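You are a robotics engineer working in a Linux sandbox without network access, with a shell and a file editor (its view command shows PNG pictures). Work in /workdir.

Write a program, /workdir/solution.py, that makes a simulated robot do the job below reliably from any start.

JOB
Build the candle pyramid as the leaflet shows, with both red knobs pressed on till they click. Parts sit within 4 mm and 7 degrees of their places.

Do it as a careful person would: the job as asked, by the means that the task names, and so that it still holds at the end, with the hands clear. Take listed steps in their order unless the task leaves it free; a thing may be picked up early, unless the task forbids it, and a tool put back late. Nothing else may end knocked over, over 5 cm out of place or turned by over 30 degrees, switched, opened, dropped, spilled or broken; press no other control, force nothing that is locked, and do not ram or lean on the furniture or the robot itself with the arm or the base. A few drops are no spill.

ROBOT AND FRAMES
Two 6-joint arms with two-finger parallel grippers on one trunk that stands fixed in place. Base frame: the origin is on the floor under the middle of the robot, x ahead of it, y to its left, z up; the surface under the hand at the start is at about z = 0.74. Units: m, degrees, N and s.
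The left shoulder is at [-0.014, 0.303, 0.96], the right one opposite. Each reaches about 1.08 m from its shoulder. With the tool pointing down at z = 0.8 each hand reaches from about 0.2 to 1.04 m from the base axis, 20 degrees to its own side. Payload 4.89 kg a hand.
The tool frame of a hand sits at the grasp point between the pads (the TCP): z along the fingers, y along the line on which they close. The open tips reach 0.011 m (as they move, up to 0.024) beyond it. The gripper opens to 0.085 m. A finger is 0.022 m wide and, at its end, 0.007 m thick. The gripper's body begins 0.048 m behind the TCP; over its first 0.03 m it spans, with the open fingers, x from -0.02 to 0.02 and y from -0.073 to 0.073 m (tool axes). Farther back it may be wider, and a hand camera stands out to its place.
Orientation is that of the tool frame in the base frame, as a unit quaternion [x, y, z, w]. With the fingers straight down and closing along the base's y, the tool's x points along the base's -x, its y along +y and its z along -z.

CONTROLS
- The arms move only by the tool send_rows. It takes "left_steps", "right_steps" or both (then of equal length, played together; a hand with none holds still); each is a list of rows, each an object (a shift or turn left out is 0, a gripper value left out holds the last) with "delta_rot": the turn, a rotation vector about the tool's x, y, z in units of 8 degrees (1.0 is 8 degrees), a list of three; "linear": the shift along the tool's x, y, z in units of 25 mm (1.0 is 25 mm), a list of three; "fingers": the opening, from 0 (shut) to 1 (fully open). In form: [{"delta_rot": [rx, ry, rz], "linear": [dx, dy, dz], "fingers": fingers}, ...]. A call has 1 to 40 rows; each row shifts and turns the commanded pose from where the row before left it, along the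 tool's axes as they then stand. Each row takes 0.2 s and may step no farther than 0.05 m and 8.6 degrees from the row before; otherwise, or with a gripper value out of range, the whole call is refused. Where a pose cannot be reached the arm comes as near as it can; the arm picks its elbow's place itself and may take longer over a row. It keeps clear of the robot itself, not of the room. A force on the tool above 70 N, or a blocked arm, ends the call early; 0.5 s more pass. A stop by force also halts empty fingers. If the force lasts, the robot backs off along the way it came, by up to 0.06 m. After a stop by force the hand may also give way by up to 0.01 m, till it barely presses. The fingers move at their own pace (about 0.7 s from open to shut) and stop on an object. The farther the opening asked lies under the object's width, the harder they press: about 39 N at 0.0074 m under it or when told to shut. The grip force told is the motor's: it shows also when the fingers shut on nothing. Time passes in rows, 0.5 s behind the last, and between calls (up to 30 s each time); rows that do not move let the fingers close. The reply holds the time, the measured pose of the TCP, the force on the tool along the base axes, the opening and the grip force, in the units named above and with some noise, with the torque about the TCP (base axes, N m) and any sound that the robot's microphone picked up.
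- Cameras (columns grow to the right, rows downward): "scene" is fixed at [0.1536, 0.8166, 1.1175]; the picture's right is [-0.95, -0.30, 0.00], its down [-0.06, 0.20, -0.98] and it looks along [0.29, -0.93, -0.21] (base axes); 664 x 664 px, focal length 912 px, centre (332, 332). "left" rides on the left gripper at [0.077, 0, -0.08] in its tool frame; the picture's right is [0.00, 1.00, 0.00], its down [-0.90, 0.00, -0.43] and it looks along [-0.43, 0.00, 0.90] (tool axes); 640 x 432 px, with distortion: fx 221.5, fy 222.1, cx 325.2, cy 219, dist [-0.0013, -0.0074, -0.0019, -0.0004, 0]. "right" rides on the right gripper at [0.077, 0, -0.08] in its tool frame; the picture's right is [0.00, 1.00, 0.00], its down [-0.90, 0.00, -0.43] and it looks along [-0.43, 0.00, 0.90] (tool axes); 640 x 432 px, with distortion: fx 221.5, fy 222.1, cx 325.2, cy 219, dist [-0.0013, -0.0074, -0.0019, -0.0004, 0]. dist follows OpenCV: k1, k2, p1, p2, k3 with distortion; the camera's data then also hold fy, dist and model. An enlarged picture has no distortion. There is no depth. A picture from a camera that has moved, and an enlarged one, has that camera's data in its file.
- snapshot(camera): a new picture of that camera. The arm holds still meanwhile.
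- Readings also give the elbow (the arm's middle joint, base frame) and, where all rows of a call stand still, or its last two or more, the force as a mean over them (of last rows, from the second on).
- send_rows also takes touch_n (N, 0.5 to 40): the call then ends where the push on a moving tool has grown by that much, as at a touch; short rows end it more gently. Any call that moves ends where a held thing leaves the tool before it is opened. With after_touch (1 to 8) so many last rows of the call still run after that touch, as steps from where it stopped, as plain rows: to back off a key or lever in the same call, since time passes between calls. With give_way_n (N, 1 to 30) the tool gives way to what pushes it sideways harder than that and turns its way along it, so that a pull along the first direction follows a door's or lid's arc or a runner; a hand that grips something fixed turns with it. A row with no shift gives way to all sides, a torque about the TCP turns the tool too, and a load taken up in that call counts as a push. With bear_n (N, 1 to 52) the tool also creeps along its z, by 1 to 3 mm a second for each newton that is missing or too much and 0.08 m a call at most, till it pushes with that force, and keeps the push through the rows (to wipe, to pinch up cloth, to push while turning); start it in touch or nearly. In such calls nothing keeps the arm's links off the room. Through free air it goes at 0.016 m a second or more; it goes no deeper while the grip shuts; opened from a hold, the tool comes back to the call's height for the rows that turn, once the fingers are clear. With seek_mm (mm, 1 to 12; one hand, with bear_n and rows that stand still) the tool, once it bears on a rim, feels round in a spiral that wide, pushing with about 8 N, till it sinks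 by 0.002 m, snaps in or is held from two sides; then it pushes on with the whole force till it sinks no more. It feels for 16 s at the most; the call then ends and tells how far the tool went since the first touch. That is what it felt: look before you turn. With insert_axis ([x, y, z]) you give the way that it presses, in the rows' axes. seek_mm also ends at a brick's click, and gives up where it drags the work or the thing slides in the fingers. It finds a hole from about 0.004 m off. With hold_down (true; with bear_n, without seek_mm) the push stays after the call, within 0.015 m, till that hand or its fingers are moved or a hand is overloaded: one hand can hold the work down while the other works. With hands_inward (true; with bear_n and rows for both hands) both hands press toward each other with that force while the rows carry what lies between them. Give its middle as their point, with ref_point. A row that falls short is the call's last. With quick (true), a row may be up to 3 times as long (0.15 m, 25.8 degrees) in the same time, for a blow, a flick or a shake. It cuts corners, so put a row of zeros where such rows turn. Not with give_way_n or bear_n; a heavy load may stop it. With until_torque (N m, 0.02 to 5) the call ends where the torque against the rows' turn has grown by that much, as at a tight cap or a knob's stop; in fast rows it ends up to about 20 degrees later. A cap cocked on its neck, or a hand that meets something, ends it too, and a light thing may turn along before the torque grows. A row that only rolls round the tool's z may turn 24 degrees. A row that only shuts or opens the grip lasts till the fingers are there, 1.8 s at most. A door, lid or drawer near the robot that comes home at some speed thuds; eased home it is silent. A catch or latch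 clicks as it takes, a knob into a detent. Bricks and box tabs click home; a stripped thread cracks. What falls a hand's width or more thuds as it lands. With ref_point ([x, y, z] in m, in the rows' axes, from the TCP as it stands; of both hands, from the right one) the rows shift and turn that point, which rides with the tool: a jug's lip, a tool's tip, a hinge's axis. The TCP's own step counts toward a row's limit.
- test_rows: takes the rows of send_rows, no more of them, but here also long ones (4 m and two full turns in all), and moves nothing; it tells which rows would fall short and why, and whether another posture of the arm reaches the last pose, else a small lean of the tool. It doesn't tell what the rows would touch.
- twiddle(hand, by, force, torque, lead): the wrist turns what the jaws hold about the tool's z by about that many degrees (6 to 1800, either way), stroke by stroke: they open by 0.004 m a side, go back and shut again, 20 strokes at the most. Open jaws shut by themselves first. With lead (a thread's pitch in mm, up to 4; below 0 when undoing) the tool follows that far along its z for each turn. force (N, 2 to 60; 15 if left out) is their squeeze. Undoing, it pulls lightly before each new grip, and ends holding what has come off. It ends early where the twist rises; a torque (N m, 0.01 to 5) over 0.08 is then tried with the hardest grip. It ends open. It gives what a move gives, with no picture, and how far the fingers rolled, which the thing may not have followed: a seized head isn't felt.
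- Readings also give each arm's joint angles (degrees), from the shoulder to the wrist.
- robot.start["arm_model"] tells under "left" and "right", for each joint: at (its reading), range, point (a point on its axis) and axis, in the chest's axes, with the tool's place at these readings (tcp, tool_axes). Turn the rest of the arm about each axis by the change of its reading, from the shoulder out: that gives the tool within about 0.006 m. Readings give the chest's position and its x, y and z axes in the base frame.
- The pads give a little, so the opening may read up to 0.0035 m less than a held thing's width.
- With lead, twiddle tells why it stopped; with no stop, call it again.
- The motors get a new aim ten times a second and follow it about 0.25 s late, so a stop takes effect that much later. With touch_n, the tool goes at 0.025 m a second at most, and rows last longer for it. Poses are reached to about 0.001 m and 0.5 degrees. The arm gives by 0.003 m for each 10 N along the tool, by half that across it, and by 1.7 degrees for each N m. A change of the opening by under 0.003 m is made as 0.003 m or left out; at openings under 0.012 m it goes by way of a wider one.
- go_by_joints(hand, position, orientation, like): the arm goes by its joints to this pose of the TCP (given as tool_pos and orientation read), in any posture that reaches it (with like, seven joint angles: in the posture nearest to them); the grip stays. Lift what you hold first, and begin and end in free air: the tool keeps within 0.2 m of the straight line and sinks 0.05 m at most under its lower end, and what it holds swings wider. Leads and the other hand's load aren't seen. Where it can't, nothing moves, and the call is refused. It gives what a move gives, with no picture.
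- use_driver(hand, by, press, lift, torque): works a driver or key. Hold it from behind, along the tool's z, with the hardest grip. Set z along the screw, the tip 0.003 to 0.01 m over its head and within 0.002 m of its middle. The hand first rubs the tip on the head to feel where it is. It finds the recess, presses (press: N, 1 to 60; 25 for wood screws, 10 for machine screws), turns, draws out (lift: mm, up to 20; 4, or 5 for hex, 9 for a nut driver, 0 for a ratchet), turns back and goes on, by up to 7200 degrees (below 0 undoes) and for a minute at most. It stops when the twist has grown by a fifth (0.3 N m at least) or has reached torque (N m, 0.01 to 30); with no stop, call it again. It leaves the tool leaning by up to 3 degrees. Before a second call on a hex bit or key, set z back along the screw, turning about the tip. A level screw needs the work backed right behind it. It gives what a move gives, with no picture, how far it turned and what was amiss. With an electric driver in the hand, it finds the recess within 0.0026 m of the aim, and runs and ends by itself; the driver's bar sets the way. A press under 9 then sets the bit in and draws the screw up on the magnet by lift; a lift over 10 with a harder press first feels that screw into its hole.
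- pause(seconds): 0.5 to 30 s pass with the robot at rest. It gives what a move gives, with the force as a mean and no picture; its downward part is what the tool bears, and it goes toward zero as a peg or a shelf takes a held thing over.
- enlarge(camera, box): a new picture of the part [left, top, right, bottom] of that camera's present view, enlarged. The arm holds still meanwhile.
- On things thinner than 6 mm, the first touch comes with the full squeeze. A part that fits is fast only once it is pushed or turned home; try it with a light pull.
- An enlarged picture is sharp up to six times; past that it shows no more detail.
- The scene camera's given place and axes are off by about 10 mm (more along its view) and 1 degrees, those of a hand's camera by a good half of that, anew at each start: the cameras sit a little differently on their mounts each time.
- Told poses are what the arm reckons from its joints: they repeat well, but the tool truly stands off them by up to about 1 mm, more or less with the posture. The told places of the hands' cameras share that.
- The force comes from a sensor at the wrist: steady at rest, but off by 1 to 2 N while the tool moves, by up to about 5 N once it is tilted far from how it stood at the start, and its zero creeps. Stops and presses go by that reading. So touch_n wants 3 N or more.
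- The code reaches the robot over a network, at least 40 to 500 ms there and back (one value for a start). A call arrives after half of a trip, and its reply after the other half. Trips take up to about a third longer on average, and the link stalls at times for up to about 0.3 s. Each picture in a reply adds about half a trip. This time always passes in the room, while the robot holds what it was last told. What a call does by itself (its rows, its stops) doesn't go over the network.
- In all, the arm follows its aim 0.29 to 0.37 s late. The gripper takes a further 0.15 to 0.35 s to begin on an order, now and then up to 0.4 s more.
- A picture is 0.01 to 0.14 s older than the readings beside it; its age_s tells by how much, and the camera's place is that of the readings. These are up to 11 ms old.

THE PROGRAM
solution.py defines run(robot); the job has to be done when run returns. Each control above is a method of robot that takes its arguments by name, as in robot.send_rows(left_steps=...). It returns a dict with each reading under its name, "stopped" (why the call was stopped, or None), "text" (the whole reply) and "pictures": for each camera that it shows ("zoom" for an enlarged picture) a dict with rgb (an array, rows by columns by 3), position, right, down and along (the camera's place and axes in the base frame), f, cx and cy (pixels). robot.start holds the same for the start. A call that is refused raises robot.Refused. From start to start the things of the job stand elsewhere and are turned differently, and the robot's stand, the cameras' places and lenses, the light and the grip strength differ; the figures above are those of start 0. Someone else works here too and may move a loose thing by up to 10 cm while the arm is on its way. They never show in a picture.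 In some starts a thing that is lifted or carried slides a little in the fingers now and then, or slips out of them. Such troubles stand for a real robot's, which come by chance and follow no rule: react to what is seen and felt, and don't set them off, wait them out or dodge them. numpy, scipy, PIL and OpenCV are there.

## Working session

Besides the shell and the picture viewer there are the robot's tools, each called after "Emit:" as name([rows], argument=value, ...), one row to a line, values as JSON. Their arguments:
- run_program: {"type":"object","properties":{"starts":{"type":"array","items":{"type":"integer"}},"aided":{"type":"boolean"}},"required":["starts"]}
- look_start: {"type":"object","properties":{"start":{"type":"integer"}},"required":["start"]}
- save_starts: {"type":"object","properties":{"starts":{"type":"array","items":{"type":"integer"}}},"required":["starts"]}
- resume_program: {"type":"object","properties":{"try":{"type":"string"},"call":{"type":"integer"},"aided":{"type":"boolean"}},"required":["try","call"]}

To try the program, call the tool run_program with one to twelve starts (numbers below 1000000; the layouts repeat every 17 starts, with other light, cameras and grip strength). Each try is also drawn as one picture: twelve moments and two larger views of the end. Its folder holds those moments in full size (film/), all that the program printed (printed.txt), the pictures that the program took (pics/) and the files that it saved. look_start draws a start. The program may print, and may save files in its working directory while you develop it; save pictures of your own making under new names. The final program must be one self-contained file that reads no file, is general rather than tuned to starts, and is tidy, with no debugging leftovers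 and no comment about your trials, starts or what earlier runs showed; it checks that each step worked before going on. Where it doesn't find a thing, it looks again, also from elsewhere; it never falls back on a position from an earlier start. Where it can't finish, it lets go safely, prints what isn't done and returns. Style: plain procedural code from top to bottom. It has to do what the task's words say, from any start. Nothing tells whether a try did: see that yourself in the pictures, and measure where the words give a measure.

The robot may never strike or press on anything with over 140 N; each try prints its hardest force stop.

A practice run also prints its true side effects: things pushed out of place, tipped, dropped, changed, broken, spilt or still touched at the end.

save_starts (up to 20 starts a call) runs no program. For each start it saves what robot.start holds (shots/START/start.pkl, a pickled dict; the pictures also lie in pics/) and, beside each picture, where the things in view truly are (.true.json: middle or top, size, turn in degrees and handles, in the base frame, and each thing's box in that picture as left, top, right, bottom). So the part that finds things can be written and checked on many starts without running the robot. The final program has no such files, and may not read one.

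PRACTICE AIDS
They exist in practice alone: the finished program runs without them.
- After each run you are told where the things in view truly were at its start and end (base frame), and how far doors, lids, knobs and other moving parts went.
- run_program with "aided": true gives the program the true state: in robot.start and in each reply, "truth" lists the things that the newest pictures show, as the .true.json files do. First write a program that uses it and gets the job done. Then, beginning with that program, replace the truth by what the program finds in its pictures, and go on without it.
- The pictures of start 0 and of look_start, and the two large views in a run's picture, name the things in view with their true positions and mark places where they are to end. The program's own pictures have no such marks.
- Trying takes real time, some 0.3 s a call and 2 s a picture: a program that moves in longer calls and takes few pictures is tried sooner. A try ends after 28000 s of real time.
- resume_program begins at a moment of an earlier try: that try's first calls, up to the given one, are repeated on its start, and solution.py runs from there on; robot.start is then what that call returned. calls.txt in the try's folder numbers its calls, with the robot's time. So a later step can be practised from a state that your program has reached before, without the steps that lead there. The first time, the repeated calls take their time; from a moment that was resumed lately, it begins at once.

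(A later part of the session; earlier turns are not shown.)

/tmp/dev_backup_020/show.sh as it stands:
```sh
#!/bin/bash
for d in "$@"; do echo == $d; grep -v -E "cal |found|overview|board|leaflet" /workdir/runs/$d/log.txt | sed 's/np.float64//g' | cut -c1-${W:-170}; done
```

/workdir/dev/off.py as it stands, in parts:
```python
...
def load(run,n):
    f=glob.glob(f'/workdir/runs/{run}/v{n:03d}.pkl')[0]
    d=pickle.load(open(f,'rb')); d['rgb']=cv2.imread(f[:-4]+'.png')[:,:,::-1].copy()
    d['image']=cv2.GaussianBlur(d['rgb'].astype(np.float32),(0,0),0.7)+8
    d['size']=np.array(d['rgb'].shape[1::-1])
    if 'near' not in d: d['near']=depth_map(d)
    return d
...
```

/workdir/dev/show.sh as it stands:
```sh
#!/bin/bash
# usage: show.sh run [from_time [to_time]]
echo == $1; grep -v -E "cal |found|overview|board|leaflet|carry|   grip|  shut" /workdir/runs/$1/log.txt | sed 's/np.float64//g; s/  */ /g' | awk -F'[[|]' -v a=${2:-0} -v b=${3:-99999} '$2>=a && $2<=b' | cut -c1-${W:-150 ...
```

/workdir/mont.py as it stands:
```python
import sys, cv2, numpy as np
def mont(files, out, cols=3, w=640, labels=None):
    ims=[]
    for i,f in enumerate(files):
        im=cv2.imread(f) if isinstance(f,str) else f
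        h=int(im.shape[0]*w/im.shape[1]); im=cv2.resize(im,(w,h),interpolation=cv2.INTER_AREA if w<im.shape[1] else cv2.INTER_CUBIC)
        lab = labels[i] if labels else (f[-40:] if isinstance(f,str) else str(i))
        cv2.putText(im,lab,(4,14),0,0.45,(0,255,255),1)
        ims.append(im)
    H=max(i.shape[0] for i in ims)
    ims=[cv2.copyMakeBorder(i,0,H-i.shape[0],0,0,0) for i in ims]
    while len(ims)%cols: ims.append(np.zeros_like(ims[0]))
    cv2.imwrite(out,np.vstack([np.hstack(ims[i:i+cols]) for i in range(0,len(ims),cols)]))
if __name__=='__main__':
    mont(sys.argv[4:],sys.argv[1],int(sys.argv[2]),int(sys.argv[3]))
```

Emit:
run_program(starts=[10,13,3,5,2,4])

```text
start 10: the program ran to its end; ended at 1028 s after 765 calls; force stops 0; side effects: none; picture: runs/027_start10/film.png
truly, at the start (base frame, m): pyramid base middle [0.642, 0.056, 0.751], turned -33.0 degrees; thin candle middle [0.436, 0.244, 0.778], turned -47.0 degrees; thin candle middle [0.484, 0.193, 0.778], turned -47.0 degrees; thin candle middle [0.476, 0.283, 0.778], turned -47.0 degrees; thin candle middle [0.524, 0.232, 0.778], turned -47.0 degrees; turned pillar middle [0.5, 0.34, 0.814], turned -47.0 degrees; turned pillar middle [0.583, 0.253, 0.814], turned -47.0 degrees; wooden tree middle [0.324, 0.158, 0.751], turned -32.0 degrees; wooden snowman middle [0.518, 0.07, 0.751], turned -152.0 degrees; thin spindle middle [0.542, 0.296, 0.817], turned -47.0 degrees; white turntable middle [0.771, -0.131, 0.767], turned -45.0 degrees; green beam middle [0.741, -0.218, 0.764], turned -45.0 degrees; vane wheel middle [0.977, -0.187, 0.778], turned -90.0 degrees; round knob middle [0.821, -0.23, 0.768], turned 135.0 degrees; round knob middle [0.855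, -0.331, 0.768], turned -101.0 degrees; green t-shirt middle [0.614, 0.416, 0.775], its own corners (two of the hem, then the upper outer ends) [[0.56, 0.332, 0.742], [0.634, 0.386, 0.741], [0.715, 0.417, 0.741], [0.521, 0.461, 0.741]], the middle of its top edge [0.655, 0.512, 0.748], 22% lying open
truly, at the end (base frame, m): pyramid base middle [0.642, 0.055, 0.751], turned -33.0 degrees; thin candle middle [0.713, 0.07, 0.781], turned -64.0 degrees; thin candle middle [0.627, 0.126, 0.781], turned -50.0 degrees; thin candle middle [0.572, 0.04, 0.781], turned -65.0 degrees; thin candle middle [0.656, -0.015, 0.781], turned -64.0 degrees; turned pillar middle [0.7, 0.018, 0.816], turned -80.0 degrees; turned pillar middle [0.583, 0.094, 0.816], turned -65.0 degrees; wooden tree middle [0.66, 0.083, 0.791], turned -49.0 degrees; wooden snowman middle [0.623, 0.028, 0.791], turned 12.0 degrees; thin spindle middle [0.641, 0.055, 0.841], turned -65.0 degrees; white turntable middle [0.641, 0.055, 0.771], turned -34.0 degrees; green beam middle [0.641, 0.056, 0.866], turned -33.0 degrees; vane wheel middle [0.642, 0.055, 0.917], turned -69.0 degrees; round knob middle [0.583, 0.094, 0.883], turned 162.0 degrees; round knob middle [0.7, 0.018, 0.883], turned -74.0 degrees; green t-shirt middle [0.614, 0.416, 0.775], its own corners (two of the hem, then the upper outer ends) [[0.56, 0.332, 0.742], [0.634, 0.386, 0.741], [0.715, 0.417, 0.741], [0.521, 0.461, 0.741]], the middle of its top edge [0.655, 0.512, 0.748], 22% lying open
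The pyramid is built.

start 13: the program ran to its end; ended at 342 s after 169 calls; force stops 0; side effects: none; picture: runs/027_start13/film.png
truly, at the start (base frame, m): pyramid base middle [0.483, -0.324, 0.751], turned 46.0 degrees; thin candle middle [0.427, -0.048, 0.778], turned -85.0 degrees; thin candle middle [0.433, -0.117, 0.778], turned -85.0 degrees; thin candle middle [0.483, -0.043, 0.778], turned -85.0 degrees; thin candle middle [0.489, -0.113, 0.778], turned -85.0 degrees; turned pillar middle [0.538, -0.014, 0.814], turned -85.0 degrees; turned pillar middle [0.547, -0.133, 0.814], turned -85.0 degrees; wooden tree middle [0.37, -0.052, 0.778], turned -85.0 degrees; wooden snowman middle [0.376, -0.122, 0.777], turned -85.0 degrees; thin spindle middle [0.542, -0.073, 0.817], turned -85.0 degrees; white turntable middle [0.435, -0.535, 0.767], turned -90.0 degrees; green beam middle [0.352, -0.575, 0.764], turned -90.0 degrees; vane wheel middle [0.523, -0.652, 0.778], turned -90.0 degrees; round knob middle [0.415, -0.658, 0.768], turned -15.0 degrees; round knob middle [0.356, -0.711, 0.768], turned 115.0 degrees; green t-shirt middle [0.729, -0.04, 0.775], its own corners (two of the hem, then the upper outer ends) [[0.631, -0.061, 0.742], [0.721, -0.075, 0.741], [0.8, -0.11, 0.741], [0.694, 0.058, 0.741]], the middle of its top edge [0.826, -0.001, 0.748], 22% lying open
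truly, at the end (base frame, m): pyramid base middle [0.483, -0.324, 0.751], turned 46.0 degrees; thin candle middle [0.427, -0.048, 0.778], turned -85.0 degrees; thin candle middle [0.433, -0.117, 0.778], turned -85.0 degrees; thin candle middle [0.483, -0.043, 0.778], turned -85.0 degrees; thin candle middle [0.488, -0.113, 0.778], turned -85.0 degrees; turned pillar middle [0.538, -0.014, 0.814], turned -85.0 degrees; turned pillar middle [0.547, -0.133, 0.814], turned -85.0 degrees; wooden tree middle [0.37, -0.052, 0.778], turned -85.0 degrees; wooden snowman middle [0.507, -0.346, 0.791], turned -112.0 degrees; thin spindle middle [0.542, -0.073, 0.817], turned -85.0 degrees; white turntable middle [0.483, -0.323, 0.771], turned -133.0 degrees; green beam middle [0.352, -0.575, 0.764], turned -90.0 degrees; vane wheel middle [0.523, -0.652, 0.778], turned -90.0 degrees; round knob middle [0.415, -0.658, 0.768], turned -15.0 degrees; round knob middle [0.356, -0.711, 0.768], turned 115.0 degrees; green t-shirt middle [0.729, -0.04, 0.775], its own corners (two of the hem, then the upper outer ends) [[0.631, -0.061, 0.742], [0.721, -0.075, 0.741], [0.8, -0.11, 0.741], [0.694, 0.058, 0.741]], the middle of its top edge [0.826, -0.001, 0.748], 22% lying open
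Setback: the tree is not where it was.
Setback: the right hand has no clear way.
Setback: the right hand has no clear way.
Setback: the right hand has no clear way.
Setback: the right hand has no clear way.
Setback: the right hand has no clear way.
The right hand could not be put away: the right hand has no clear way.
Not done: tree or snowman not in place, candle not in place, candle not in place, candle not in place, candle not in place, pillar not in place, pillar not in place, spindle not in place, beam not in place, knob not in place, knob not in place, wheel not in place.

start 3: the program ran to its end; ended at 1598 s after 871 calls; force stops 0; side effects: none; picture: runs/027_start3/film.png
truly, at the start (base frame, m): pyramid base middle [0.751, 0.036, 0.751], turned 139.0 degrees; thin candle middle [0.503, 0.161, 0.778], turned -46.0 degrees; thin candle middle [0.551, 0.111, 0.778], turned -46.0 degrees; thin candle middle [0.543, 0.2, 0.778], turned -46.0 degrees; thin candle middle [0.591, 0.15, 0.778], turned -46.0 degrees; turned pillar middle [0.566, 0.258, 0.814], turned -46.0 degrees; turned pillar middle [0.65, 0.172, 0.814], turned -46.0 degrees; wooden tree middle [0.361, 0.117, 0.751], turned -65.0 degrees; wooden snowman middle [0.511, 0.071, 0.777], turned -46.0 degrees; thin spindle middle [0.608, 0.215, 0.817], turned -46.0 degrees; white turntable middle [0.804, -0.187, 0.767], turned -41.0 degrees; green beam middle [0.789, -0.289, 0.764], turned 134.0 degrees; vane wheel middle [0.95, -0.198, 0.778], turned -41.0 degrees; round knob middle [0.86, -0.282, 0.768], turned 139.0 degrees; round knob middle [0.905, -0.322, 0.768], turned 139.0 degrees; small peg board middle [0.547, 0.156, 0.749], turned -46.0 degrees
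truly, at the end (base frame, m): pyramid base middle [0.752, 0.036, 0.751], turned 139.0 degrees; thin candle middle [0.747, 0.108, 0.781], turned -57.0 degrees; thin candle middle [0.824, 0.041, 0.781], turned -57.0 degrees; thin candle middle [0.757, -0.036, 0.781], turned -72.0 degrees; thin candle middle [0.68, 0.03, 0.781], turned -56.0 degrees; turned pillar middle [0.805, -0.01, 0.816], turned -71.0 degrees; turned pillar middle [0.698, 0.082, 0.816], turned -59.0 degrees; wooden tree middle [0.694, 0.06, 0.776], turned -45.0 degrees; wooden snowman middle [0.587, 0.045, 0.751], turned -167.0 degrees; thin spindle middle [0.608, 0.215, 0.817], turned -46.0 degrees; white turntable middle [0.752, 0.036, 0.771], turned -86.0 degrees; green beam middle [0.789, -0.289, 0.764], turned 134.0 degrees; vane wheel middle [0.95, -0.198, 0.778], turned -41.0 degrees; round knob middle [0.86, -0.282, 0.768], turned 139.0 degrees; round knob middle [0.905, -0.322, 0.768], turned 139.0 degrees; green t-shirt middle [0.685, 0.345, 0.775], its own corners (two of the hem, then the upper outer ends) [[0.631, 0.261, 0.742], [0.705, 0.315, 0.741], [0.786, 0.346, 0.741], [0.592, 0.39, 0.741]], the middle of its top edge [0.726, 0.442, 0.748], 22% lying open
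Setback: the snowman is not where it was.
Setback: the tree is not where it was.
Setback: the tree is not where it was.
Setback: the tree is not where it was.
Setback: the tree is not where it was.
Setback: the tree is not where it was.
Not done: tree or snowman not in place, tree or snowman not in place, spindle not in place, beam not in place, knob not in place, knob not in place, wheel not in place, turntable askew.

start 5: the program ran to its end; ended at 1324 s after 866 calls; force stops 0; side effects: none; picture: runs/027_start5/film.png
truly, at the start (base frame, m): pyramid base middle [0.63, 0.21, 0.751], turned -50.0 degrees; thin candle middle [0.422, 0.365, 0.778], turned -49.0 degrees; thin candle middle [0.468, 0.312, 0.778], turned -49.0 degrees; thin candle middle [0.464, 0.402, 0.778], turned -49.0 degrees; thin candle middle [0.51, 0.349, 0.778], turned -49.0 degrees; turned pillar middle [0.49, 0.458, 0.814], turned -49.0 degrees; turned pillar middle [0.57, 0.368, 0.814], turned -49.0 degrees; wooden tree middle [0.345, 0.252, 0.752], turned 146.0 degrees; wooden snowman middle [0.489, 0.189, 0.751], turned 82.0 degrees; thin spindle middle [0.53, 0.413, 0.817], turned -49.0 degrees; white turntable middle [0.761, 0.01, 0.767], turned -38.0 degrees; green beam middle [0.741, -0.08, 0.764], turned -38.0 degrees; vane wheel middle [0.907, 0.007, 0.778], turned -38.0 degrees; round knob middle [0.875, -0.117, 0.768], turned -163.0 degrees; round knob middle [0.855, -0.172, 0.768], turned 86.0 degrees; green t-shirt middle [0.614, 0.558, 0.775], its own corners (two of the hem, then the upper outer ends) [[0.56, 0.473, 0.742], [0.634, 0.527, 0.741], [0.715, 0.558, 0.741], [0.521, 0.602, 0.741]], the middle of its top edge [0.655, 0.654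, 0.748], 22% lying open
truly, at the end (base frame, m): pyramid base middle [0.629, 0.211, 0.751], turned -50.0 degrees; thin candle middle [0.635, 0.283, 0.781], turned -68.0 degrees; thin candle middle [0.701, 0.205, 0.781], turned -54.0 degrees; thin candle middle [0.557, 0.217, 0.781], turned -68.0 degrees; thin candle middle [0.624, 0.139, 0.781], turned -68.0 degrees; turned pillar middle [0.674, 0.158, 0.816], turned -84.0 degrees; turned pillar middle [0.584, 0.264, 0.816], turned -53.0 degrees; wooden tree middle [0.662, 0.179, 0.783], turned 151.0 degrees; wooden snowman middle [0.654, 0.233, 0.791], turned -124.0 degrees; thin spindle middle [0.53, 0.413, 0.817], turned -49.0 degrees; white turntable middle [0.63, 0.211, 0.771], turned -48.0 degrees; green beam middle [0.741, -0.08, 0.764], turned -38.0 degrees; vane wheel middle [0.907, 0.007, 0.778], turned -38.0 degrees; round knob middle [0.875, -0.117, 0.768], turned -163.0 degrees; round knob middle [0.855, -0.172, 0.768], turned 86.0 degrees; green t-shirt middle [0.614, 0.558, 0.774], its own corners (two of the hem, then the upper outer ends) [[0.56, 0.473, 0.742], [0.634, 0.527, 0.741], [0.715, 0.558, 0.741], [0.521, 0.602, 0.741]], the middle of its top edge [0.655, 0.654, 0.748], 23% lying open
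Setback: the snowman is not where it was.
Setback: the snowman does not go in.
Setback: the snowman cannot be made out in the fingers.
Setback: the tree is not where it was.
Setback: the tree is not where it was.
Setback: the left hand has no clear way.
Setback: the left hand has no clear way.
Setback: the left hand has no clear way.
Setback: the left hand has no clear way.
Setback: the left hand has no clear way.
The left hand could not be put away: the left hand has no clear way.
Not done: tree or snowman not in place, spindle not in place, beam not in place, knob not in place, knob not in place, wheel not in place.

start 2: the simulator could not run this start; take another

start 4: the program ran to its end; ended at 1338 s after 806 calls; force stops 0; side effects: none; picture: runs/027_start4/film.png
truly, at the start (base frame, m): pyramid base middle [0.51, -0.359, 0.751], turned -73.0 degrees; thin candle middle [0.441, -0.095, 0.778], turned -94.0 degrees; thin candle middle [0.436, -0.165, 0.778], turned -94.0 degrees; thin candle middle [0.497, -0.099, 0.778], turned -94.0 degrees; thin candle middle [0.492, -0.168, 0.778], turned -94.0 degrees; turned pillar middle [0.555, -0.077, 0.814], turned -94.0 degrees; turned pillar middle [0.548, -0.197, 0.814], turned -94.0 degrees; wooden tree middle [0.52, -0.001, 0.751], turned -45.0 degrees; wooden snowman middle [0.299, -0.033, 0.751], turned -106.0 degrees; thin spindle middle [0.551, -0.137, 0.817], turned -94.0 degrees; white turntable middle [0.435, -0.585, 0.767], turned -90.0 degrees; green beam middle [0.352, -0.625, 0.764], turned -90.0 degrees; vane wheel middle [0.533, -0.766, 0.778], turned -15.0 degrees; round knob middle [0.4, -0.69, 0.768], turned 90.0 degrees; round knob middle [0.366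, -0.773, 0.768], turned -167.0 degrees; small peg board middle [0.467, -0.132, 0.749], turned -94.0 degrees
truly, at the end (base frame, m): pyramid base middle [0.51, -0.359, 0.751], turned -73.0 degrees; thin candle middle [0.574, -0.393, 0.781], turned -136.0 degrees; thin candle middle [0.446, -0.325, 0.781], turned -121.0 degrees; thin candle middle [0.476, -0.423, 0.781], turned -152.0 degrees; thin candle middle [0.544, -0.295, 0.781], turned -106.0 degrees; turned pillar middle [0.49, -0.292, 0.816], turned -65.0 degrees; turned pillar middle [0.531, -0.426, 0.816], turned -121.0 degrees; wooden tree middle [0.541, -0.35, 0.791], turned 0.0 degrees; wooden snowman middle [0.478, -0.368, 0.791], turned 106.0 degrees; thin spindle middle [0.51, -0.359, 0.841], turned -123.0 degrees; white turntable middle [0.51, -0.359, 0.771], turned -74.0 degrees; green beam middle [0.511, -0.359, 0.866], turned -73.0 degrees; vane wheel middle [0.51, -0.36, 0.917], turned 35.0 degrees; round knob middle [0.49, -0.292, 0.883], turned 159.0 degrees; round knob middle [0.531, -0.426, 0.883], turned -121.0 degrees; large peg board middle [0.47, -0.655, 0.749], turned -90.0 degrees
Setback: the pillar slipped out of the fingers.
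The pyramid is built.
```

```bash
cd /workdir/dev; ls ../runs | tail -7; W=170 ./show.sh 027_start13 | tail -50
```

```text
026_start3
027_start10
027_start13
027_start2
027_start3
027_start4
027_start5
== 027_start13
[3|3] find base 1.03 0.89 [ 0.49 -0.33 0.76] 46.8
[13|8] find base 0.94 1.0 [ 0.48 -0.32 0.77] -134.34
[18|11] find base 1.1 0.99 [ 0.48 -0.32 0.77] -134.37
[24|14] find base 1.05 0.98 [ 0.48 -0.32 0.77] -134.42
[28|17] find base 0.9 1.0 [ 0.49 -0.32 0.77] -134.39
[32|20] find base 1.13 0.96 [ 0.49 -0.32 0.76] -134.42
[37|23] find base 1.13 0.96 [ 0.48 -0.33 0.77] -134.4
[42|26] find base 1.12 0.95 [ 0.48 -0.33 0.77] -134.36
[42|26] mount right 7 [-3.34 -5.54 4. ] [-0.05 0.27 -0.57] [ 0.48 -0.33 0.77] -134.36 0.67
[67|40] find base 1.11 0.99 [ 0.48 -0.32 0.76] -133.3
[72|43] find base 1.12 1.0 [ 0.48 -0.33 0.76] -133.23
[77|46] find base 1.08 0.98 [ 0.48 -0.32 0.76] -133.24
[84|49] find base 1.09 0.94 [ 0.48 -0.33 0.77] -133.22
[88|52] find base 1.05 1.0 [ 0.48 -0.32 0.76] -133.27
[91|55] find base 1.09 0.98 [ 0.48 -0.32 0.76] -133.26
[96|58] find base 1.06 0.94 [ 0.48 -0.32 0.76] -133.22
[101|61] find base 1.05 0.96 [ 0.48 -0.32 0.76] -133.22
[101|61] mount left 8 [ 2.5 -2.09 4.76] [-0.08 -0.05 0.55] [ 0.48 -0.32 0.76] -133.24 0.73
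[119|73] find base 0.97 0.96 [ 0.48 -0.32 0.76] -133.97
[119|73] ranked [0.74, 0.62, 0.5]
[119|73] ranked [0.47, 0.52, 0.45]
[119|73] ranked [0.41, 0.29, 0.27]
[119|73] turntable (0, 0, -8) right ('slant', (0.0), 'firm', (11.0), 'cost', (0.32)) 
[162|81] inspect turntable [24, 25] share 0.88 moved [-0.51 -0.07 -1.22] at [ 0.43 -0.53 0.75] tilt 0.25
[162|81] turntable (0, 0, -8) right ('slant', (0.0), 'firm', (11.0), 'cost', (0.01)) 
[189|98] base [26, 27] share 0.95 moved [-1.11 0.55 0.02] -0.0 0.0
[205|107] lower [ 0.25 -0.24 0.25] [0.8 0.1 0.8] True []
[214|115] inspect turntable [29, 30] share 0.77 moved [ 0.01 -0.15 0.04] at [ 0.48 -0.32 0.75] tilt 0.24
[214|115] seated turntable True 0.16 0.04 0.57 False
[214|115] snowman (0, 33, 12) right ('slant', (0.0), 'firm', (10.0), 'cost', (0.34)) 
[228|122] inspect snowman [31, 32] share 0.67 moved [-0.65 0.19 0.29] at [ 0.37 -0.12 0.75] tilt 0.25
[228|122] snowman (0, 33, 12) right ('slant', (0.0), 'firm', (10.0), 'cost', (0.32)) 
[256|138] inspect turntable [33, 34] share 0.78 moved [-0.02 0.17 0.17] at [ 0.48 -0.32 0.75] tilt 0.26
[272|147] dip [-0.37 -0.22 2.3 ] [-0.2 -0.6 -0.3] False []
[281|155] inspect snowman [36, 37] share 0.55 moved [-0.35 0.4 0.44] at [ 0.51 -0.35 0.76] tilt 0.19
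[281|155] seated snowman True 0.45 0.44 0.19 False
[281|155] tree (0, -33, 12) right ('slant', (97.5), 'firm', (8.2), 'cost', (2.73)) relay
[324|162] inspect tree [38, 39] share 0.19 moved [ 0.2 2.53 -11.42] at [0.71 0.06 0.74] tilt 78.68
[331|168] near 0.61 [(0.36, 113), (0.33, 133), (0.32, 29), (0.3, 164), (0.29, 58)]
[331|168] again tree [40, 41] share 0.36 moved [ 38.38 -26.59 69.38] tilt 112.97
[331|168] TROUBLE the tree is not where it was
[341|169] TROUBLE the right hand has no clear way
[341|169] TROUBLE the right hand has no clear way
[341|169] TROUBLE the right hand has no clear way
[341|169] TROUBLE the right hand has no clear way
[341|169] TROUBLE the right hand has no clear way
[341|169] real 596.96
```

```bash
cd /workdir/dev; W=170 ./show.sh 027_start3 0 520 | head -90
```

```text
== 027_start3
[4|3] find base 0.42 0.9 [0.75 0.03 0.76] -41.68
[11|8] find base 1.16 0.98 [0.75 0.03 0.76] -40.43
[16|11] find base 1.14 0.99 [0.75 0.03 0.76] -40.39
[20|14] find base 1.15 0.99 [0.75 0.04 0.76] -40.47
[26|17] find base 0.9 0.97 [0.75 0.03 0.76] -40.46
[30|20] find base 1.1 0.98 [0.75 0.03 0.76] -40.55
[33|23] find base 1.11 0.99 [0.75 0.03 0.76] -40.51
[38|26] find base 1.07 0.95 [0.75 0.04 0.76] -40.43
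[42|29] find base 1.14 0.97 [0.75 0.04 0.76] -40.46
[42|29] mount right 8 [ 2.8 -0.94 1.2 ] [-0.52 -0.24 0.34] [0.75 0.04 0.76] -40.44 0.93
[71|46] find base 1.16 0.99 [0.75 0.03 0.76] -41.14
[76|49] find base 1.18 0.99 [0.75 0.03 0.76] -41.04
[80|52] find base 1.04 1.0 [0.75 0.04 0.76] -41.1
[86|55] find base 1.09 0.89 [0.75 0.03 0.76] -41.03
[90|58] find base 1.05 0.98 [0.75 0.03 0.76] -41.07
[93|61] find base 1.1 0.96 [0.75 0.03 0.76] -41.01
[98|64] find base 1.1 0.94 [0.75 0.04 0.76] -41.0
[102|67] find base 1.12 0.99 [0.75 0.04 0.76] -41.04
[102|67] mount left 8 [ 3.62 -1.3 4.41] [0.05 0.15 0.05] [0.75 0.04 0.76] -41.04 0.93
[116|76] find base 0.9 0.94 [0.75 0.04 0.76] -41.16
[116|76] ranked [0.4, 0.3, 0.37]
[116|76] turntable (0, 0, -8) right ('slant', (0.0), 'firm', (11.0), 'cost', (0.31)) 
[158|84] inspect turntable [25, 26] share 0.89 moved [ 0.57 0.18 -0.8 ] at [ 0.8 -0.19 0.75] tilt 0.22
[158|84] turntable (0, 0, -8) right ('slant', (0.0), 'firm', (11.0), 'cost', (0.0)) 
[184|101] base [27, 28] share 0.96 moved [0.63 0.61 0.02] 0.17 0.01
[198|110] lower [ 0.95 -0.04 6.06] [-0.7 -0.7 0.5] True []
[206|118] inspect turntable [30, 31] share 0.92 moved [ 0.01 0.05 -0.65] at [0.75 0.04 0.75] tilt 0.18
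[206|118] seated turntable True 0.02 -0.65 0.19 False
[206|118] snowman (0, 33, 12) right ('slant', (0.0), 'firm', (10.0), 'cost', (0.37)) 
[219|125] inspect snowman [32, 33] share 0.61 moved [ 1.31 -0.08 -0.3 ] at [0.51 0.07 0.75] tilt 0.19
[219|125] snowman (0, 33, 12) right ('slant', (0.0), 'firm', (10.0), 'cost', (0.39)) 
[248|142] inspect turntable [34, 35] share 0.85 moved [-0.23 -0.19 0.66] at [0.75 0.04 0.75] tilt 0.28
[262|151] dip [-0.65 0.47 1.73] [0.4 0.2 0.8] False []
[272|159] inspect snowman [37, 38] share 0.63 moved [-0.85 0.67 0.09] at [0.77 0.06 0.76] tilt 0.55
[272|159] seated snowman True 0.98 0.09 0.55 False
[272|159] tree (0, -33, 12) right ('slant', (60.0), 'firm', (6.8), 'cost', (2.51)) 
[284|166] inspect tree [39, 40] share 0.87 moved [ 1.47 2.93 -1.45] at [0.39 0.13 0.75] tilt 98.95
[284|166] tree (0, -33, 12) right ('slant', (60.0), 'firm', (5.7), 'cost', (2.46)) 
[312|183] inspect turntable [41, 42] share 0.71 moved [-0.53 0.02 0.07] at [0.75 0.04 0.75] tilt 0.39
[327|192] dip [0.15 0.26 2.77] [-0.6 0.4 0. ] False []
[336|200] inspect tree [44, 45] share 0.69 moved [-0.02 -0.01 -0.32] at [0.73 0.01 0.76] tilt 0.17
[336|200] seated tree True 0.1 -0.32 0.17 False
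[336|200] candle (51, 51, -11) right ('slant', (7.5), 'firm', (11.0), 'cost', (0.29)) 
[351|207] inspect candle [46, 47] share 0.91 moved [-0.06 0.8 -1.73] at [0.55 0.11 0.75] tilt 0.11
[351|207] candle (51, 51, -11) right ('slant', (7.5), 'firm', (11.0), 'cost', (0.07)) 
[377|221] base [48, 49] share 0.64 moved [0.19 0.08 0.08] -0.04 0.0
[390|230] lower [-0.05 0.86 8.09] [-1.2 -0.7 0.9] True []
[414|242] pressed 22.2 -3.91 [-2.9 -2.9] []
[430|253] inspect candle [51, 52] share 0.85 moved [ 0.21 0.36 -0.31] at [0.82 0.04 0.75] tilt 1.07
[430|253] seated candle True 0.85 -0.31 1.07 False
[430|253] candle (-51, 51, -11) right ('slant', (0.0), 'firm', (11.0), 'cost', (0.03)) 
[443|260] inspect candle [53, 54] share 0.89 moved [-0.52 1.39 1.17] at [0.5 0.16 0.74] tilt 0.06
[443|260] candle (-51, 51, -11) right ('slant', (0.0), 'firm', (11.0), 'cost', (0.01)) 
[470|277] base [55, 56] share 0.83 moved [ 0.25 -0.08 -0.06] 0.16 0.01
[483|286] lower [-0.8 0.07 7.66] [-0.4 -0.2 -0.2] True []
[506|298] pressed 23.1 -4.24 [-1.8 -1.2] []
```

```bash
cd /workdir/dev; W=170 ./show.sh 027_start3 740 1130 | grep -v "find base" | head -70
```

```text
== 027_start3
[753|453] inspect pillar [79, 80] share 0.8 moved [-0.39 0.25 0.26] at [ 0.8 -0.01 0.75] tilt 0.07
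[753|453] seated pillar True 0.39 0.26 0.07 False
[753|453] pillar (-70, 0, -10) right ('slant', (0.0), 'firm', (11.0), 'cost', (0.04)) 
[763|460] inspect pillar [81, 82] share 0.86 moved [ 0.74 0.27 -0.28] at [0.65 0.17 0.75] tilt 0.05
[763|460] pillar (-70, 0, -10) right ('slant', (0.0), 'firm', (11.0), 'cost', (0.03)) 
[790|477] base [83, 84] share 0.94 moved [ 0.08 0.15 -0.2 ] -0.11 0.01
[804|486] lower [-0.31 -0.49 0.38] [ 0. -0.4 0.4] True []
[814|494] inspect pillar [86, 87] share 0.67 moved [-0.29 -0.24 0.44] at [0.7 0.08 0.75] tilt 0.04
[814|494] seated pillar True 0.43 0.44 0.04 False
[836|505] review [88, 89, 90] 0.98 [-0.47 -0.45 -0.05]
[836|505] review turntable 0.78 [0.41 0.28 0.82]
[836|505] review snowman 0.07 [ 2.18 -0.03 0.36]
[844|511] inspect snowman [91, 92] share 0.03 moved [ 1.54 3.83 -0.21] at [0.77 0.06 0.76] tilt 0.73
[850|517] near 0.17 [(0.13, 178), (0.12, 130), (0.1, 130), (0.1, 37), (0.08, 151)]
[850|517] again snowman [93, 94] share 0.06 moved [10.12 -0.27 -0.02] tilt 0.12
[850|517] seated snowman False 0.02 -0.0 0.04 False
[850|517] review tree 0.29 [4.98 0.11 0.81]
[863|523] inspect tree [95, 96] share 0.13 moved [2.16 6.4 0. ] at [0.73 0.02 0.76] tilt 1.12
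[870|529] near 0.23 [(0.17, 76), (0.08, 166), (0.08, 92), (0.05, 75), (0.05, 51)]
[870|529] again tree [97, 98] share 0.19 moved [ 0.81 7.44 -0.04] tilt 0.35
[870|529] seated tree False 0.0 0.0 0.0 False
[870|529] review candle 0.85 [ 0.64 -0.66 1.13]
[870|529] review candle 0.78 [ 0.47 -0.82 0.79]
[870|529] review candle 0.88 [ 0.6 -0.69 0.03]
[870|529] review candle 0.88 [ 0.22 -0.99 0.55]
[870|529] review pillar 0.82 [0.34 0.46 0.26]
[870|529] review pillar 0.79 [0.42 0.49 0.04]
[870|529] snowman (0, 33, 12) left ('slant', (0.0), 'firm', (10.0), 'cost', (0.72)) 
[892|535] inspect snowman [99, 100] share 0.04 moved [ 2.86 10.52 0.09] at [0.77 0.07 0.76] tilt 0.41
[898|541] near 0.23 [(0.09, 15), (0.08, 37), (0.07, 87), (0.07, 71), (0.06, 57)]
[898|541] again snowman [101, 102] share 0.05 moved [9.1 8.56 0.08] tilt 0.19
[898|541] TROUBLE the snowman is not where it was
[967|577] review [110, 111, 112] 0.98 [-0.15 -0.11 -0.1 ]
[967|577] review turntable 0.73 [ 0.21 0.13 20.47]
[977|583] inspect turntable [113, 114] share 0.71 moved [ 0.89 0.16 -0.25] at [0.75 0.04 0.75] tilt 0.2
[977|583] seated turntable True 0.09 -0.17 21.33 False
[1012|604] inspect turntable [116, 117] share 0.78 moved [-0.05 0.53 -0.01] at [0.75 0.04 0.75] tilt 0.33
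[1012|604] seated turntable True 0.63 -0.01 22.12 False
[1038|621] inspect turntable [119, 120] share 0.74 moved [ 0.03 -0.38 0.16] at [0.75 0.03 0.75] tilt 0.37
[1038|621] seated turntable True 0.28 0.16 22.5 False
[1070|642] inspect turntable [122, 123] share 0.84 moved [0.23 0.1 0.21] at [0.75 0.04 0.75] tilt 0.44
[1070|642] seated turntable True 0.37 0.21 45.28 False
[1070|642] review candle 0.86 [ 0.78 -0.64 1.04]
[1070|642] review candle 0.9 [ 0.58 -0.77 0.59]
[1070|642] review candle 0.88 [ 0.56 -0.69 0.09]
[1070|642] review candle 0.9 [ 0.21 -1.07 0.65]
[1070|642] review pillar 0.8 [0.4 0.44 0.16]
[1070|642] review pillar 0.78 [0.31 0.28 0.17]
[1070|642] ranked [0.56, 0.45, 0.47]
[1070|642] ranked [0.56, 0.42, 0.35]
[1070|642] tree (0, 33, 12) left None 
[1110|649] inspect tree [124, 125] share 0.0 moved [-0.94 7.84 2.4 ] at [0.75 0.05 0.77] tilt 61.19
[1118|655] near 0.8 [(0.36, 29), (0.34, 17), (0.31, 0), (0.27, 167), (0.27, 120)]
[1118|655] again tree [126, 127] share 0.36 moved [-63.28 -5.26 -11.91] tilt 29.18
[1118|655] TROUBLE the tree is not where it was
```

```bash
cd /workdir/dev; W=170 ./show.sh 027_start5 200 1400 | grep -v "find base\|candle\|pillar\| base \[\|pressed\|lower" | head -90; ls ../runs/027_start2 | head -3; tail -3 ../runs/027_start2/log.txt
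```

```text
== 027_start5
[211|147] dip [-1.14 0.3 2.22] [-0.1 0.2 -0.1] False []
[219|155] inspect snowman [38, 39] share 0.53 moved [-0.9 0.25 0.2 ] at [0.65 0.23 0.76] tilt 0.11
[224|161] near 0.57 [(0.23, 46), (0.22, 34), (0.15, 125), (0.14, 139), (0.14, 98)]
[224|161] again snowman [40, 41] share 0.61 moved [-0.91 0.44 0.14] tilt 0.08
[224|161] seated snowman True 1.03 0.14 0.08 False
[224|161] tree (0, -33, 12) left ('slant', (52.5), 'firm', (6.6), 'cost', (2.37)) 
[236|168] inspect tree [42, 43] share 0.76 moved [2.38 0.35 0.23] at [0.36 0.27 0.76] tilt 99.43
[236|168] tree (0, -33, 12) left ('slant', (52.5), 'firm', (6.6), 'cost', (2.23)) 
[260|185] inspect turntable [44, 45] share 0.76 moved [ 0.14 -0.09 -0.23] at [0.63 0.21 0.75] tilt 0.3
[272|194] dip [ 0.06 -0.3 2.28] [-0.2 0.4 3. ] False []
[283|202] dip [ 0.32 -0.14 2.47] [1.3 0.8 0.5] False []
[290|210] inspect tree [48, 49] share 0.83 moved [ 0.34 -0.54 0.39] at [0.61 0.19 0.76] tilt 0.41
[290|210] seated tree True 0.77 0.39 0.41 False
[661|485] review [92, 93, 94] 0.97 [-0.12 -0.12 -0.1 ]
[661|485] review turntable 0.72 [ 0.66 -0.25 0.52]
[661|485] review snowman 0.08 [ 2.52 -0.19 0.31]
[667|491] inspect snowman [95, 96] share 0.05 moved [5.84 1.49 0.08] at [0.66 0.23 0.76] tilt 0.56
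[671|497] near 0.15 []
[671|497] again snowman [97, 98] share 0.07 moved [ 9.16 -1.95 -0.06] tilt 0.08
[671|497] seated snowman False 0.02 -0.0 0.04 False
[671|497] review tree 0.07 [3.86 0.28 0.5 ]
[679|503] inspect tree [99, 100] share 0.06 moved [-4.06 -2.62 -0.05] at [0.6 0.19 0.76] tilt 0.38
[684|509] near 0.33 [(0.74, 100), (0.33, 48), (0.31, 154), (0.28, 134), (0.26, 122)]
[684|509] again tree [101, 102] share 0.74 moved [ 32.93 -31.06 23.76] tilt 100.28
[684|509] seated tree True 49.28 -8.65 176.21 False
[684|509] snowman (0, 33, 12) left ('slant', (7.5), 'firm', (10.0), 'cost', (0.71)) 
[702|516] inspect snowman [103, 104] share 0.03 moved [-0. -0.23 -0.01] at [0.65 0.23 0.76] tilt 0.09
[707|522] near 0.36 [(0.16, 141), (0.15, 131), (0.15, 74), (0.1, 90), (0.09, 153)]
[707|522] again snowman [105, 106] share 0.16 moved [23.08 -4.17 65.77] tilt 141.44
[707|522] TROUBLE the snowman is not where it was
[760|561] review [115, 116, 117] 0.98 [ 0.14 0.17 -0.09]
[760|561] review turntable 0.7 [ 0.7 -0.02 0.89]
[760|561] ranked [0.81, 0.67, 0.47]
[760|561] ranked [0.46, 0.43, 0.43]
[760|561] ranked [0.43, 0.35, 0.36]
[760|561] snowman (0, 33, 12) left ('slant', (52.5), 'firm', (7.1), 'cost', (2.42)) 
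[795|567] inspect snowman [118, 119] share 0.59 moved [-5.11 -1.38 1.08] at [0.79 0.25 0.76] tilt 99.35
[795|567] snowman (0, 33, 12) left ('slant', (52.5), 'firm', (7.8), 'cost', (2.31)) 
[816|582] inspect turntable [120, 121] share 0.79 moved [-0.51 0.47 0.11] at [0.63 0.21 0.75] tilt 0.5
[830|592] dip [0.47 0.12 3.5 ] [0.3 0.3 0.8] True []
[831|593] dip [0.65 0.21 3.21] [0.1 0.5 2.6] False []
[843|601] dip [-0.03 0.39 2.69] [-0.1 -0.4 3.4] False []
[853|609] dip [0.16 0.01 7.53] [ 0.2 -0.7 1.5] True []
[856|611] dip [0.36 0.31 7.43] [-0.1 -0.6 1. ] True []
[858|613] dip [0.16 0.41 7.53] [ 0.1 -0.5 1.3] True []
[870|622] dip [-0.05 -0.67 7.51] [ 0.1 -0.2 1.1] True []
[873|624] dip [ 0.15 -0.47 7.51] [ 0. -0.1 1.3] True []
[876|626] dip [-0.05 -0.37 7.51] [ 0.1 -0.3 1.1] True []
[887|635] dip [-0.71 -0.45 8.58] [-0.4 -0.1 1.2] True []
[890|637] dip [-0.39 -0.21 8.39] [-0.4 -0.3 1.5] True []
[892|639] dip [-0.09 0.09 8.09] [-0.3 -0.2 0.7] True []
[905|648] dip [-1.14 -0.51 3.77] [ 0. -0.3 0.2] True []
[907|650] dip [-1.14 -0.62 3.75] [-0.2 -0.5 0. ] True []
[910|652] dip [-1.11 -0.54 3.74] [ 0. -0.2 0.2] True []
[918|658] dip [-0.19 -0.17 8.35] [-0.7 -0.3 1.2] True []
[920|660] dip [-0.62 -0.14 8.65] [ 0. -0.2 1.2] True []
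[923|662] dip [-0.22 0.26 8.45] [-0.5 -0.4 1.3] True []
[925|664] TROUBLE the snowman does not go in
[967|694] ranked [0.47, 0.44, 0.48]
[998|702] inspect turntable [138, 139] share 0.69 moved [0.9 0.55 0.47] at [0.63 0.21 0.75] tilt 0.3
[1001|705] TROUBLE the snowman cannot be made out in the fingers
[1039|731] ranked [0.46, 0.46, 0.45]
[1090|750] review [149, 150, 151] 0.97 [ 0. -0.2 -0.02]
[1090|750] review turntable 0.66 [0.56 0.7 0.97]
[1090|750] tree (0, 33, 12) left ('slant', (22.5), 'firm', (6.5), 'cost', (3.31)) 
[1105|757] inspect tree [152, 153] share 0.19 moved [ 7.28 9.19 -14.1 ] at [0.53 0.54 0.73] tilt 40.31
[1112|763] near 0.6 [(0.24, 147), (0.16, 67), (0.15, 63), (0.13, 169), (0.12, 136)]
[1112|763] again tree [154, 155] share 0.23 moved [ 7.06 7.48 -15.11] tilt 42.96
[1112|763] TROUBLE the tree is not where it was
[1168|801] review [164, 165, 166] 0.98 [ 0.07 0.13 -0.04]
[1168|801] review turntable 0.67 [0.73 0.36 1.25]
[1168|801] ranked [0.49, 0.46, 0.43]
[1168|801] ranked [0.44, 0.36, 0.36]
[1168|801] snowman (0, 33, 12) left ('slant', (-52.5), 'firm', (7.1), 'cost', (3.04)) 
[1207|807] inspect snowman [167, 168] share 0.76 moved [-4.61 -2.38 -0.25] at [0.79 0.25 0.76] tilt 98.62
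[1207|807] snowman (0, 33, 12) left ('slant', (-45.0), 'firm', (7.3), 'cost', (2.5)) 
[1234|824] inspect turntable [169, 170] share 0.71 moved [-0.29 0.37 0.18] at [0.63 0.21 0.75] tilt 0.18
[1246|833] dip [ 0.6 -0.3 2.67] [0.4 0.1 0.3] False []
[1254|841] inspect snowman [172, 173] share 0.53 moved [-0.37 0.39 0.27] at [0.65 0.23 0.76] tilt 0.02
[1258|847] near 0.51 [(0.2, 135), (0.18, 118), (0.18, 11), (0.17, 74), (0.16, 166)]
[1258|847] again snowman [174, 175] share 0.62 moved [-0.53 0.23 0.29] tilt 0.04
[1258|847] seated snowman True 0.58 0.29 0.04 False
[1258|847] tree (0, -33, 12) left ('slant', (97.5), 'firm', (8.2), 'cost', (3.3)) relay
[1300|854] inspect tree [176, 177] share 0.18 moved [-1.22 5.03 -9.49] at [0.53 0.61 0.75] tilt 83.49
[1305|860] near 0.63 [(0.37, 12), (0.32, 0), (0.29, 34), (0.28, 146), (0.28, 25)]
[1305|860] again tree [178, 179] share 0.37 moved [ 43.14 -15.7 42.72] tilt 11.53
[1305|860] TROUBLE the tree is not where it was
[1316|862] TROUBLE the left hand has no clear way
[1318|863] TROUBLE the left hand has no clear way
log.txt
pics
printed.txt
[375|250]   found pillar [(0.75, [0.584, 0.271, 0.814], 0), (0.65, [0.666, 0.188, 0.814], 0), (0.32, [0.586, 0.291, 0.767], 90), (0.31, [0.589, 0.313, 0.767], 90)]
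[375|250]   found tree [(0.48, [0.624, 0.411, 0.752], 99), (0.46, [0.619, 0.381, 0.759], 60)]
[375|250]   found snowman [(0.54, [0.661, 0.111, 0.758], 60), (0.34, [0.641, 0.116, 0.758], 60), (0.29, [0.764, 0.023, 0.77], 99)]
```

```bash
cd /workdir/dev; W=150 ./show.sh 027_start3 505 760 | grep -v "slant" ; python3 - <<'E'
from off import *
ims=[];L=[]
for n in (45,48,49,51,52,55,56,58,59,62,63,65,66,69,70,72,73,76,77,83,84,88,89,90):
    v=load('027_start3',n); ims.append(v['rgb'][:,:,::-1].copy()); L.append(f"{n} t={v['time']:.0f}")
mont(ims,'/workdir/v/m.png',6,300,L)
E
```

```text
== 027_start3
[506|298] pressed 23.1 -4.24 [-1.8 -1.2] []
[524|310] inspect candle [58, 59] share 0.84 moved [-0.97 0.19 -0.73] at [0.75 0.11 0.75] tilt 0.8
[524|310] seated candle True 0.56 -0.73 0.8 False
[538|317] inspect candle [60, 61] share 0.83 moved [ 0.74 1.15 -0.6 ] at [0.59 0.15 0.75] tilt 0.18
[563|334] base [62, 63] share 0.77 moved [-0.15 0.25 -0.16] 0.3 0.02
[576|343] lower [0.07 0.29 9.5 ] [-0.5 -0.2 1. ] True []
[601|356] pressed 26.0 -4.5 [-5. -2.] []
[617|367] inspect candle [65, 66] share 0.86 moved [ 0.09 -0.18 -0.4 ] at [0.68 0.03 0.75] tilt 0.04
[617|367] seated candle True 0.22 -0.4 0.04 False
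[627|374] inspect candle [67, 68] share 0.83 moved [ 1.65 -1.08 0.74] at [0.54 0.2 0.74] tilt 0.11
[655|391] base [69, 70] share 0.94 moved [-0.08 -0.37 0.39] -0.03 0.02
[670|400] lower [ 0.74 0.22 -0.93] [-1.8 -1.1 3.6] False []
[681|410] inspect candle [72, 73] share 0.87 moved [-0.06 0.09 -0.94] at [ 0.76 -0.04 0.75] tilt 0.55
[681|410] seated candle True 0.34 -0.94 0.55 False
[694|417] inspect pillar [74, 75] share 0.79 moved [ 0.99 0.79 -0.48] at [0.57 0.26 0.75] tilt 0.05
[724|434] base [76, 77] share 0.81 moved [-0.1 0.04 -0.12] 0.04 0.03
[739|443] lower [ 0.13 0.08 -0.31] [-0.7 -1.3 6.6] False []
[753|453] inspect pillar [79, 80] share 0.8 moved [-0.39 0.25 0.26] at [ 0.8 -0.01 0.75] tilt 0.07
[753|453] seated pillar True 0.39 0.26 0.07 False
```

View /workdir/v/m.png

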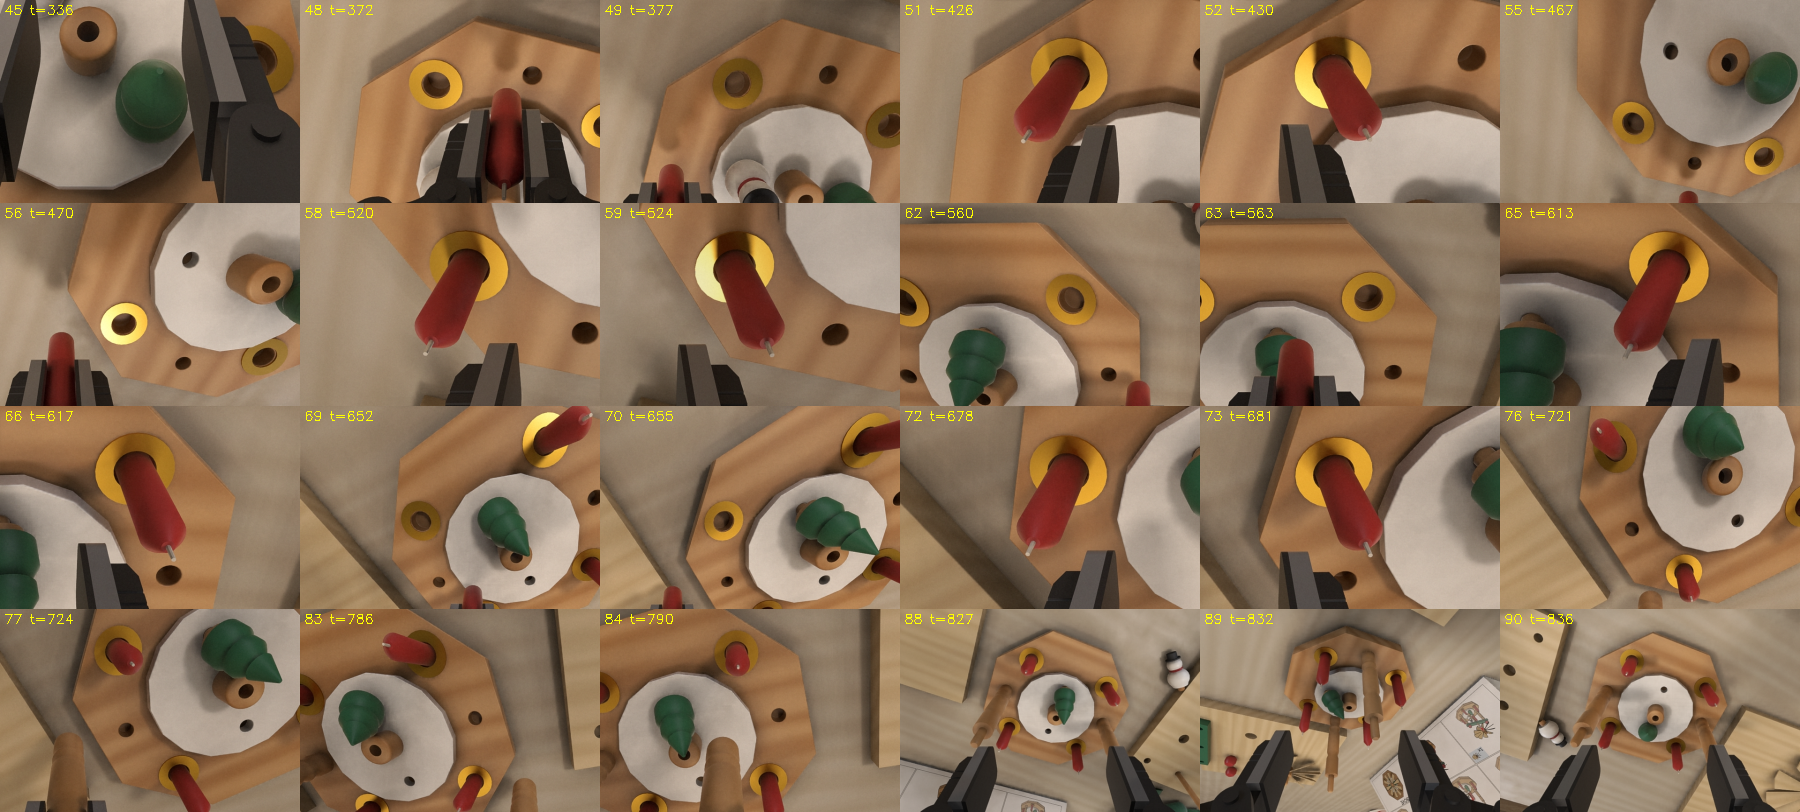

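```bash
cd /workdir/dev; sed -n 221,275p ../runs/027_start3/calls.txt | cut -c1-150; ls ../runs/027_start3/film; grep -n "pressed\|lower" ../runs/021_start3/log.txt | head -12; W=150 ./show.sh 027_start5 290 660 | grep "lower\|pressed"; W=150 ./show.sh 027_start10 | grep "lower\|pressed\|dip"|head -12
```

```text
221 377.1 s enlarge
222 377.9 s test_rows
223 380.0 s send_rows
224 380.4 s enlarge
225 382.0 s send_rows
226 383.5 s send_rows
227 385.1 s send_rows
228 386.6 s send_rows
229 388.1 s send_rows
230 390.4 s send_rows
231 392.3 s send_rows
232 394.2 s send_rows
233 396.2 s send_rows
234 398.1 s send_rows
235 400.1 s send_rows
236 402.0 s send_rows
237 404.0 s send_rows
238 406.0 s send_rows
239 407.9 s send_rows
240 409.8 s send_rows
241 411.8 s send_rows
242 413.7 s send_rows
243 415.9 s send_rows
244 417.6 s send_rows
245 419.2 s send_rows
246 420.9 s send_rows
247 422.8 s send_rows
248 423.3 s test_rows
249 425.8 s send_rows
250 426.2 s enlarge
251 426.9 s test_rows
252 429.5 s send_rows
253 429.8 s enlarge
254 435.7 s send_rows
255 436.3 s test_rows
256 440.4 s send_rows
257 440.8 s enlarge
258 441.4 s test_rows
259 443.4 s send_rows
260 443.7 s enlarge
261 445.3 s test_rows
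262 447.1 s send_rows
263 450.2 s send_rows
264 451.8 s send_rows
265 453.3 s send_rows
266 454.8 s send_rows
267 456.4 s send_rows
268 458.1 s send_rows
269 460.2 s send_rows
270 461.0 s test_rows
271 464.6 s send_rows
272 465.3 s test_rows
273 467.0 s send_rows
274 467.4 s enlarge
275 468.1 s test_rows
00_0s.png
01_44s.png
02_77s.png
03_164s.png
04_256s.png
05_351s.png
06_540s.png
07_706s.png
08_885s.png
09_1103s.png
10_1290s.png
11_1598s.png
38:[176|101]   lower [ 0.15 -0.06 -0.33] [ 0.  -0.2  1.8] True []
75:[367|219]   lower [0.27 0.28 0.36] [4.1 0.9 3. ] True []
106:[505|300]   lower [ 0.1   0.33 -0.53] [-1.2  1.   7.5] False []
119:[572|348]   lower [-0.05  0.98  7.82] [ 1.2  0.  -1. ] True []
120:[597|361]    pressed 25.0 -5.88 [-2.7  4. ] []
132:[660|405]   lower [-0.39 -0.06  7.94] [ 0.9 -1.  -0.6] True []
133:[681|416]    pressed 23.8 -3.96 [-2.5  3.8] []
144:[745|460]   lower [0.18 0.02 0.66] [ 0.6 -0.1  1.7] True []
155:[798|498]   lower [-0.03 -0.22  0.27] [-0.8  0.7  7.1] False []
167:[856|538]   lower [ 0.3   0.64 -0.73] [-0.4  0.6  6.4] False []
179:[916|579]   lower [ 0.38 -0.02 -0.37] [-0.1  1.6  5.9] False []
202:[1004|631]   lower [-1.19 -0.83  0.14] [-0.1  0.8  7. ] False []
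[335|243] lower [-0.31 0.94 10.37] [ 0. -0.1 1.1] True []
[356|255] pressed 23.5 -3.23 [ 0. -0.3] []
[412|297] lower [-0.28 -0.18 8.21] [ 0.3 -0.4 -1.7] True []
[430|307] pressed 28.3 -0.19 [-2.9 1.3] []
[486|348] lower [ 0.55 -0.04 0.06] [-1.2 0.1 6.6] False []
[537|389] lower [0.05 0.07 0.47] [-0.2 -0.5 2. ] True []
[592|430] lower [-0.49 -0.49 0.55] [-0.6 0.1 6.7] False []
[642|468] lower [ 0.3 0.5 -0.17] [-0.3 -0.6 0.8] True []
[165|111] lower [-0.14 0.01 0.01] [ 0.3 -0.3 1.6] True []
[214|150] dip [-0.17 0.13 2.31] [-0.5 -0.1 0.4] False []
[268|188] dip [-0.17 0.3 2.25] [ 0.7 -0.3 0. ] False []
[322|229] lower [ 0.4 -0.14 3.45] [-0.9 -0.5 -1.3] True []
[338|238] pressed 28.7 -1.05 [-3.8 1.9] []
[394|282] lower [ 0.12 -0.13 9.14] [-0.7 -0.3 1. ] True []
[413|293] pressed 28.6 -0.76 [-5.1 2.7] []
[468|334] lower [ 0.92 -0.15 5.77] [ 0.2 -0.8 -1.1] True []
[485|344] pressed 31.7 -1.53 [-7.4 -0.1] []
[539|387] lower [ 0.55 -0.06 -0.23] [-0.1 -1.1 3.7] False []
[595|430] lower [-0.44 0.5 0.1 ] [ 0. -0.3 1.6] True []
[645|471] lower [0.15 0.08 0.05] [-0.4 -1.4 1.2] True []
```

```bash
cd /workdir/dev; python3 - <<'E'
from off import *
ims=[];L=[]
for n in (50,51,52,53,54):
    v=load('027_start3',n); ims.append(v['rgb'][:,:,::-1].copy()); L.append(f"s3 {n} t={v['time']:.0f}")
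for n in (52,53,55,56,59,60,62,63,66,67,69,70,73,74,76,77,80,81,87):
    v=load('027_start5',n); ims.append(v['rgb'][:,:,::-1].copy()); L.append(f"s5 {n} t={v['time']:.0f}")
mont(ims,'/workdir/v/m.png',6,300,L)
E
```

```text
(no output)
```

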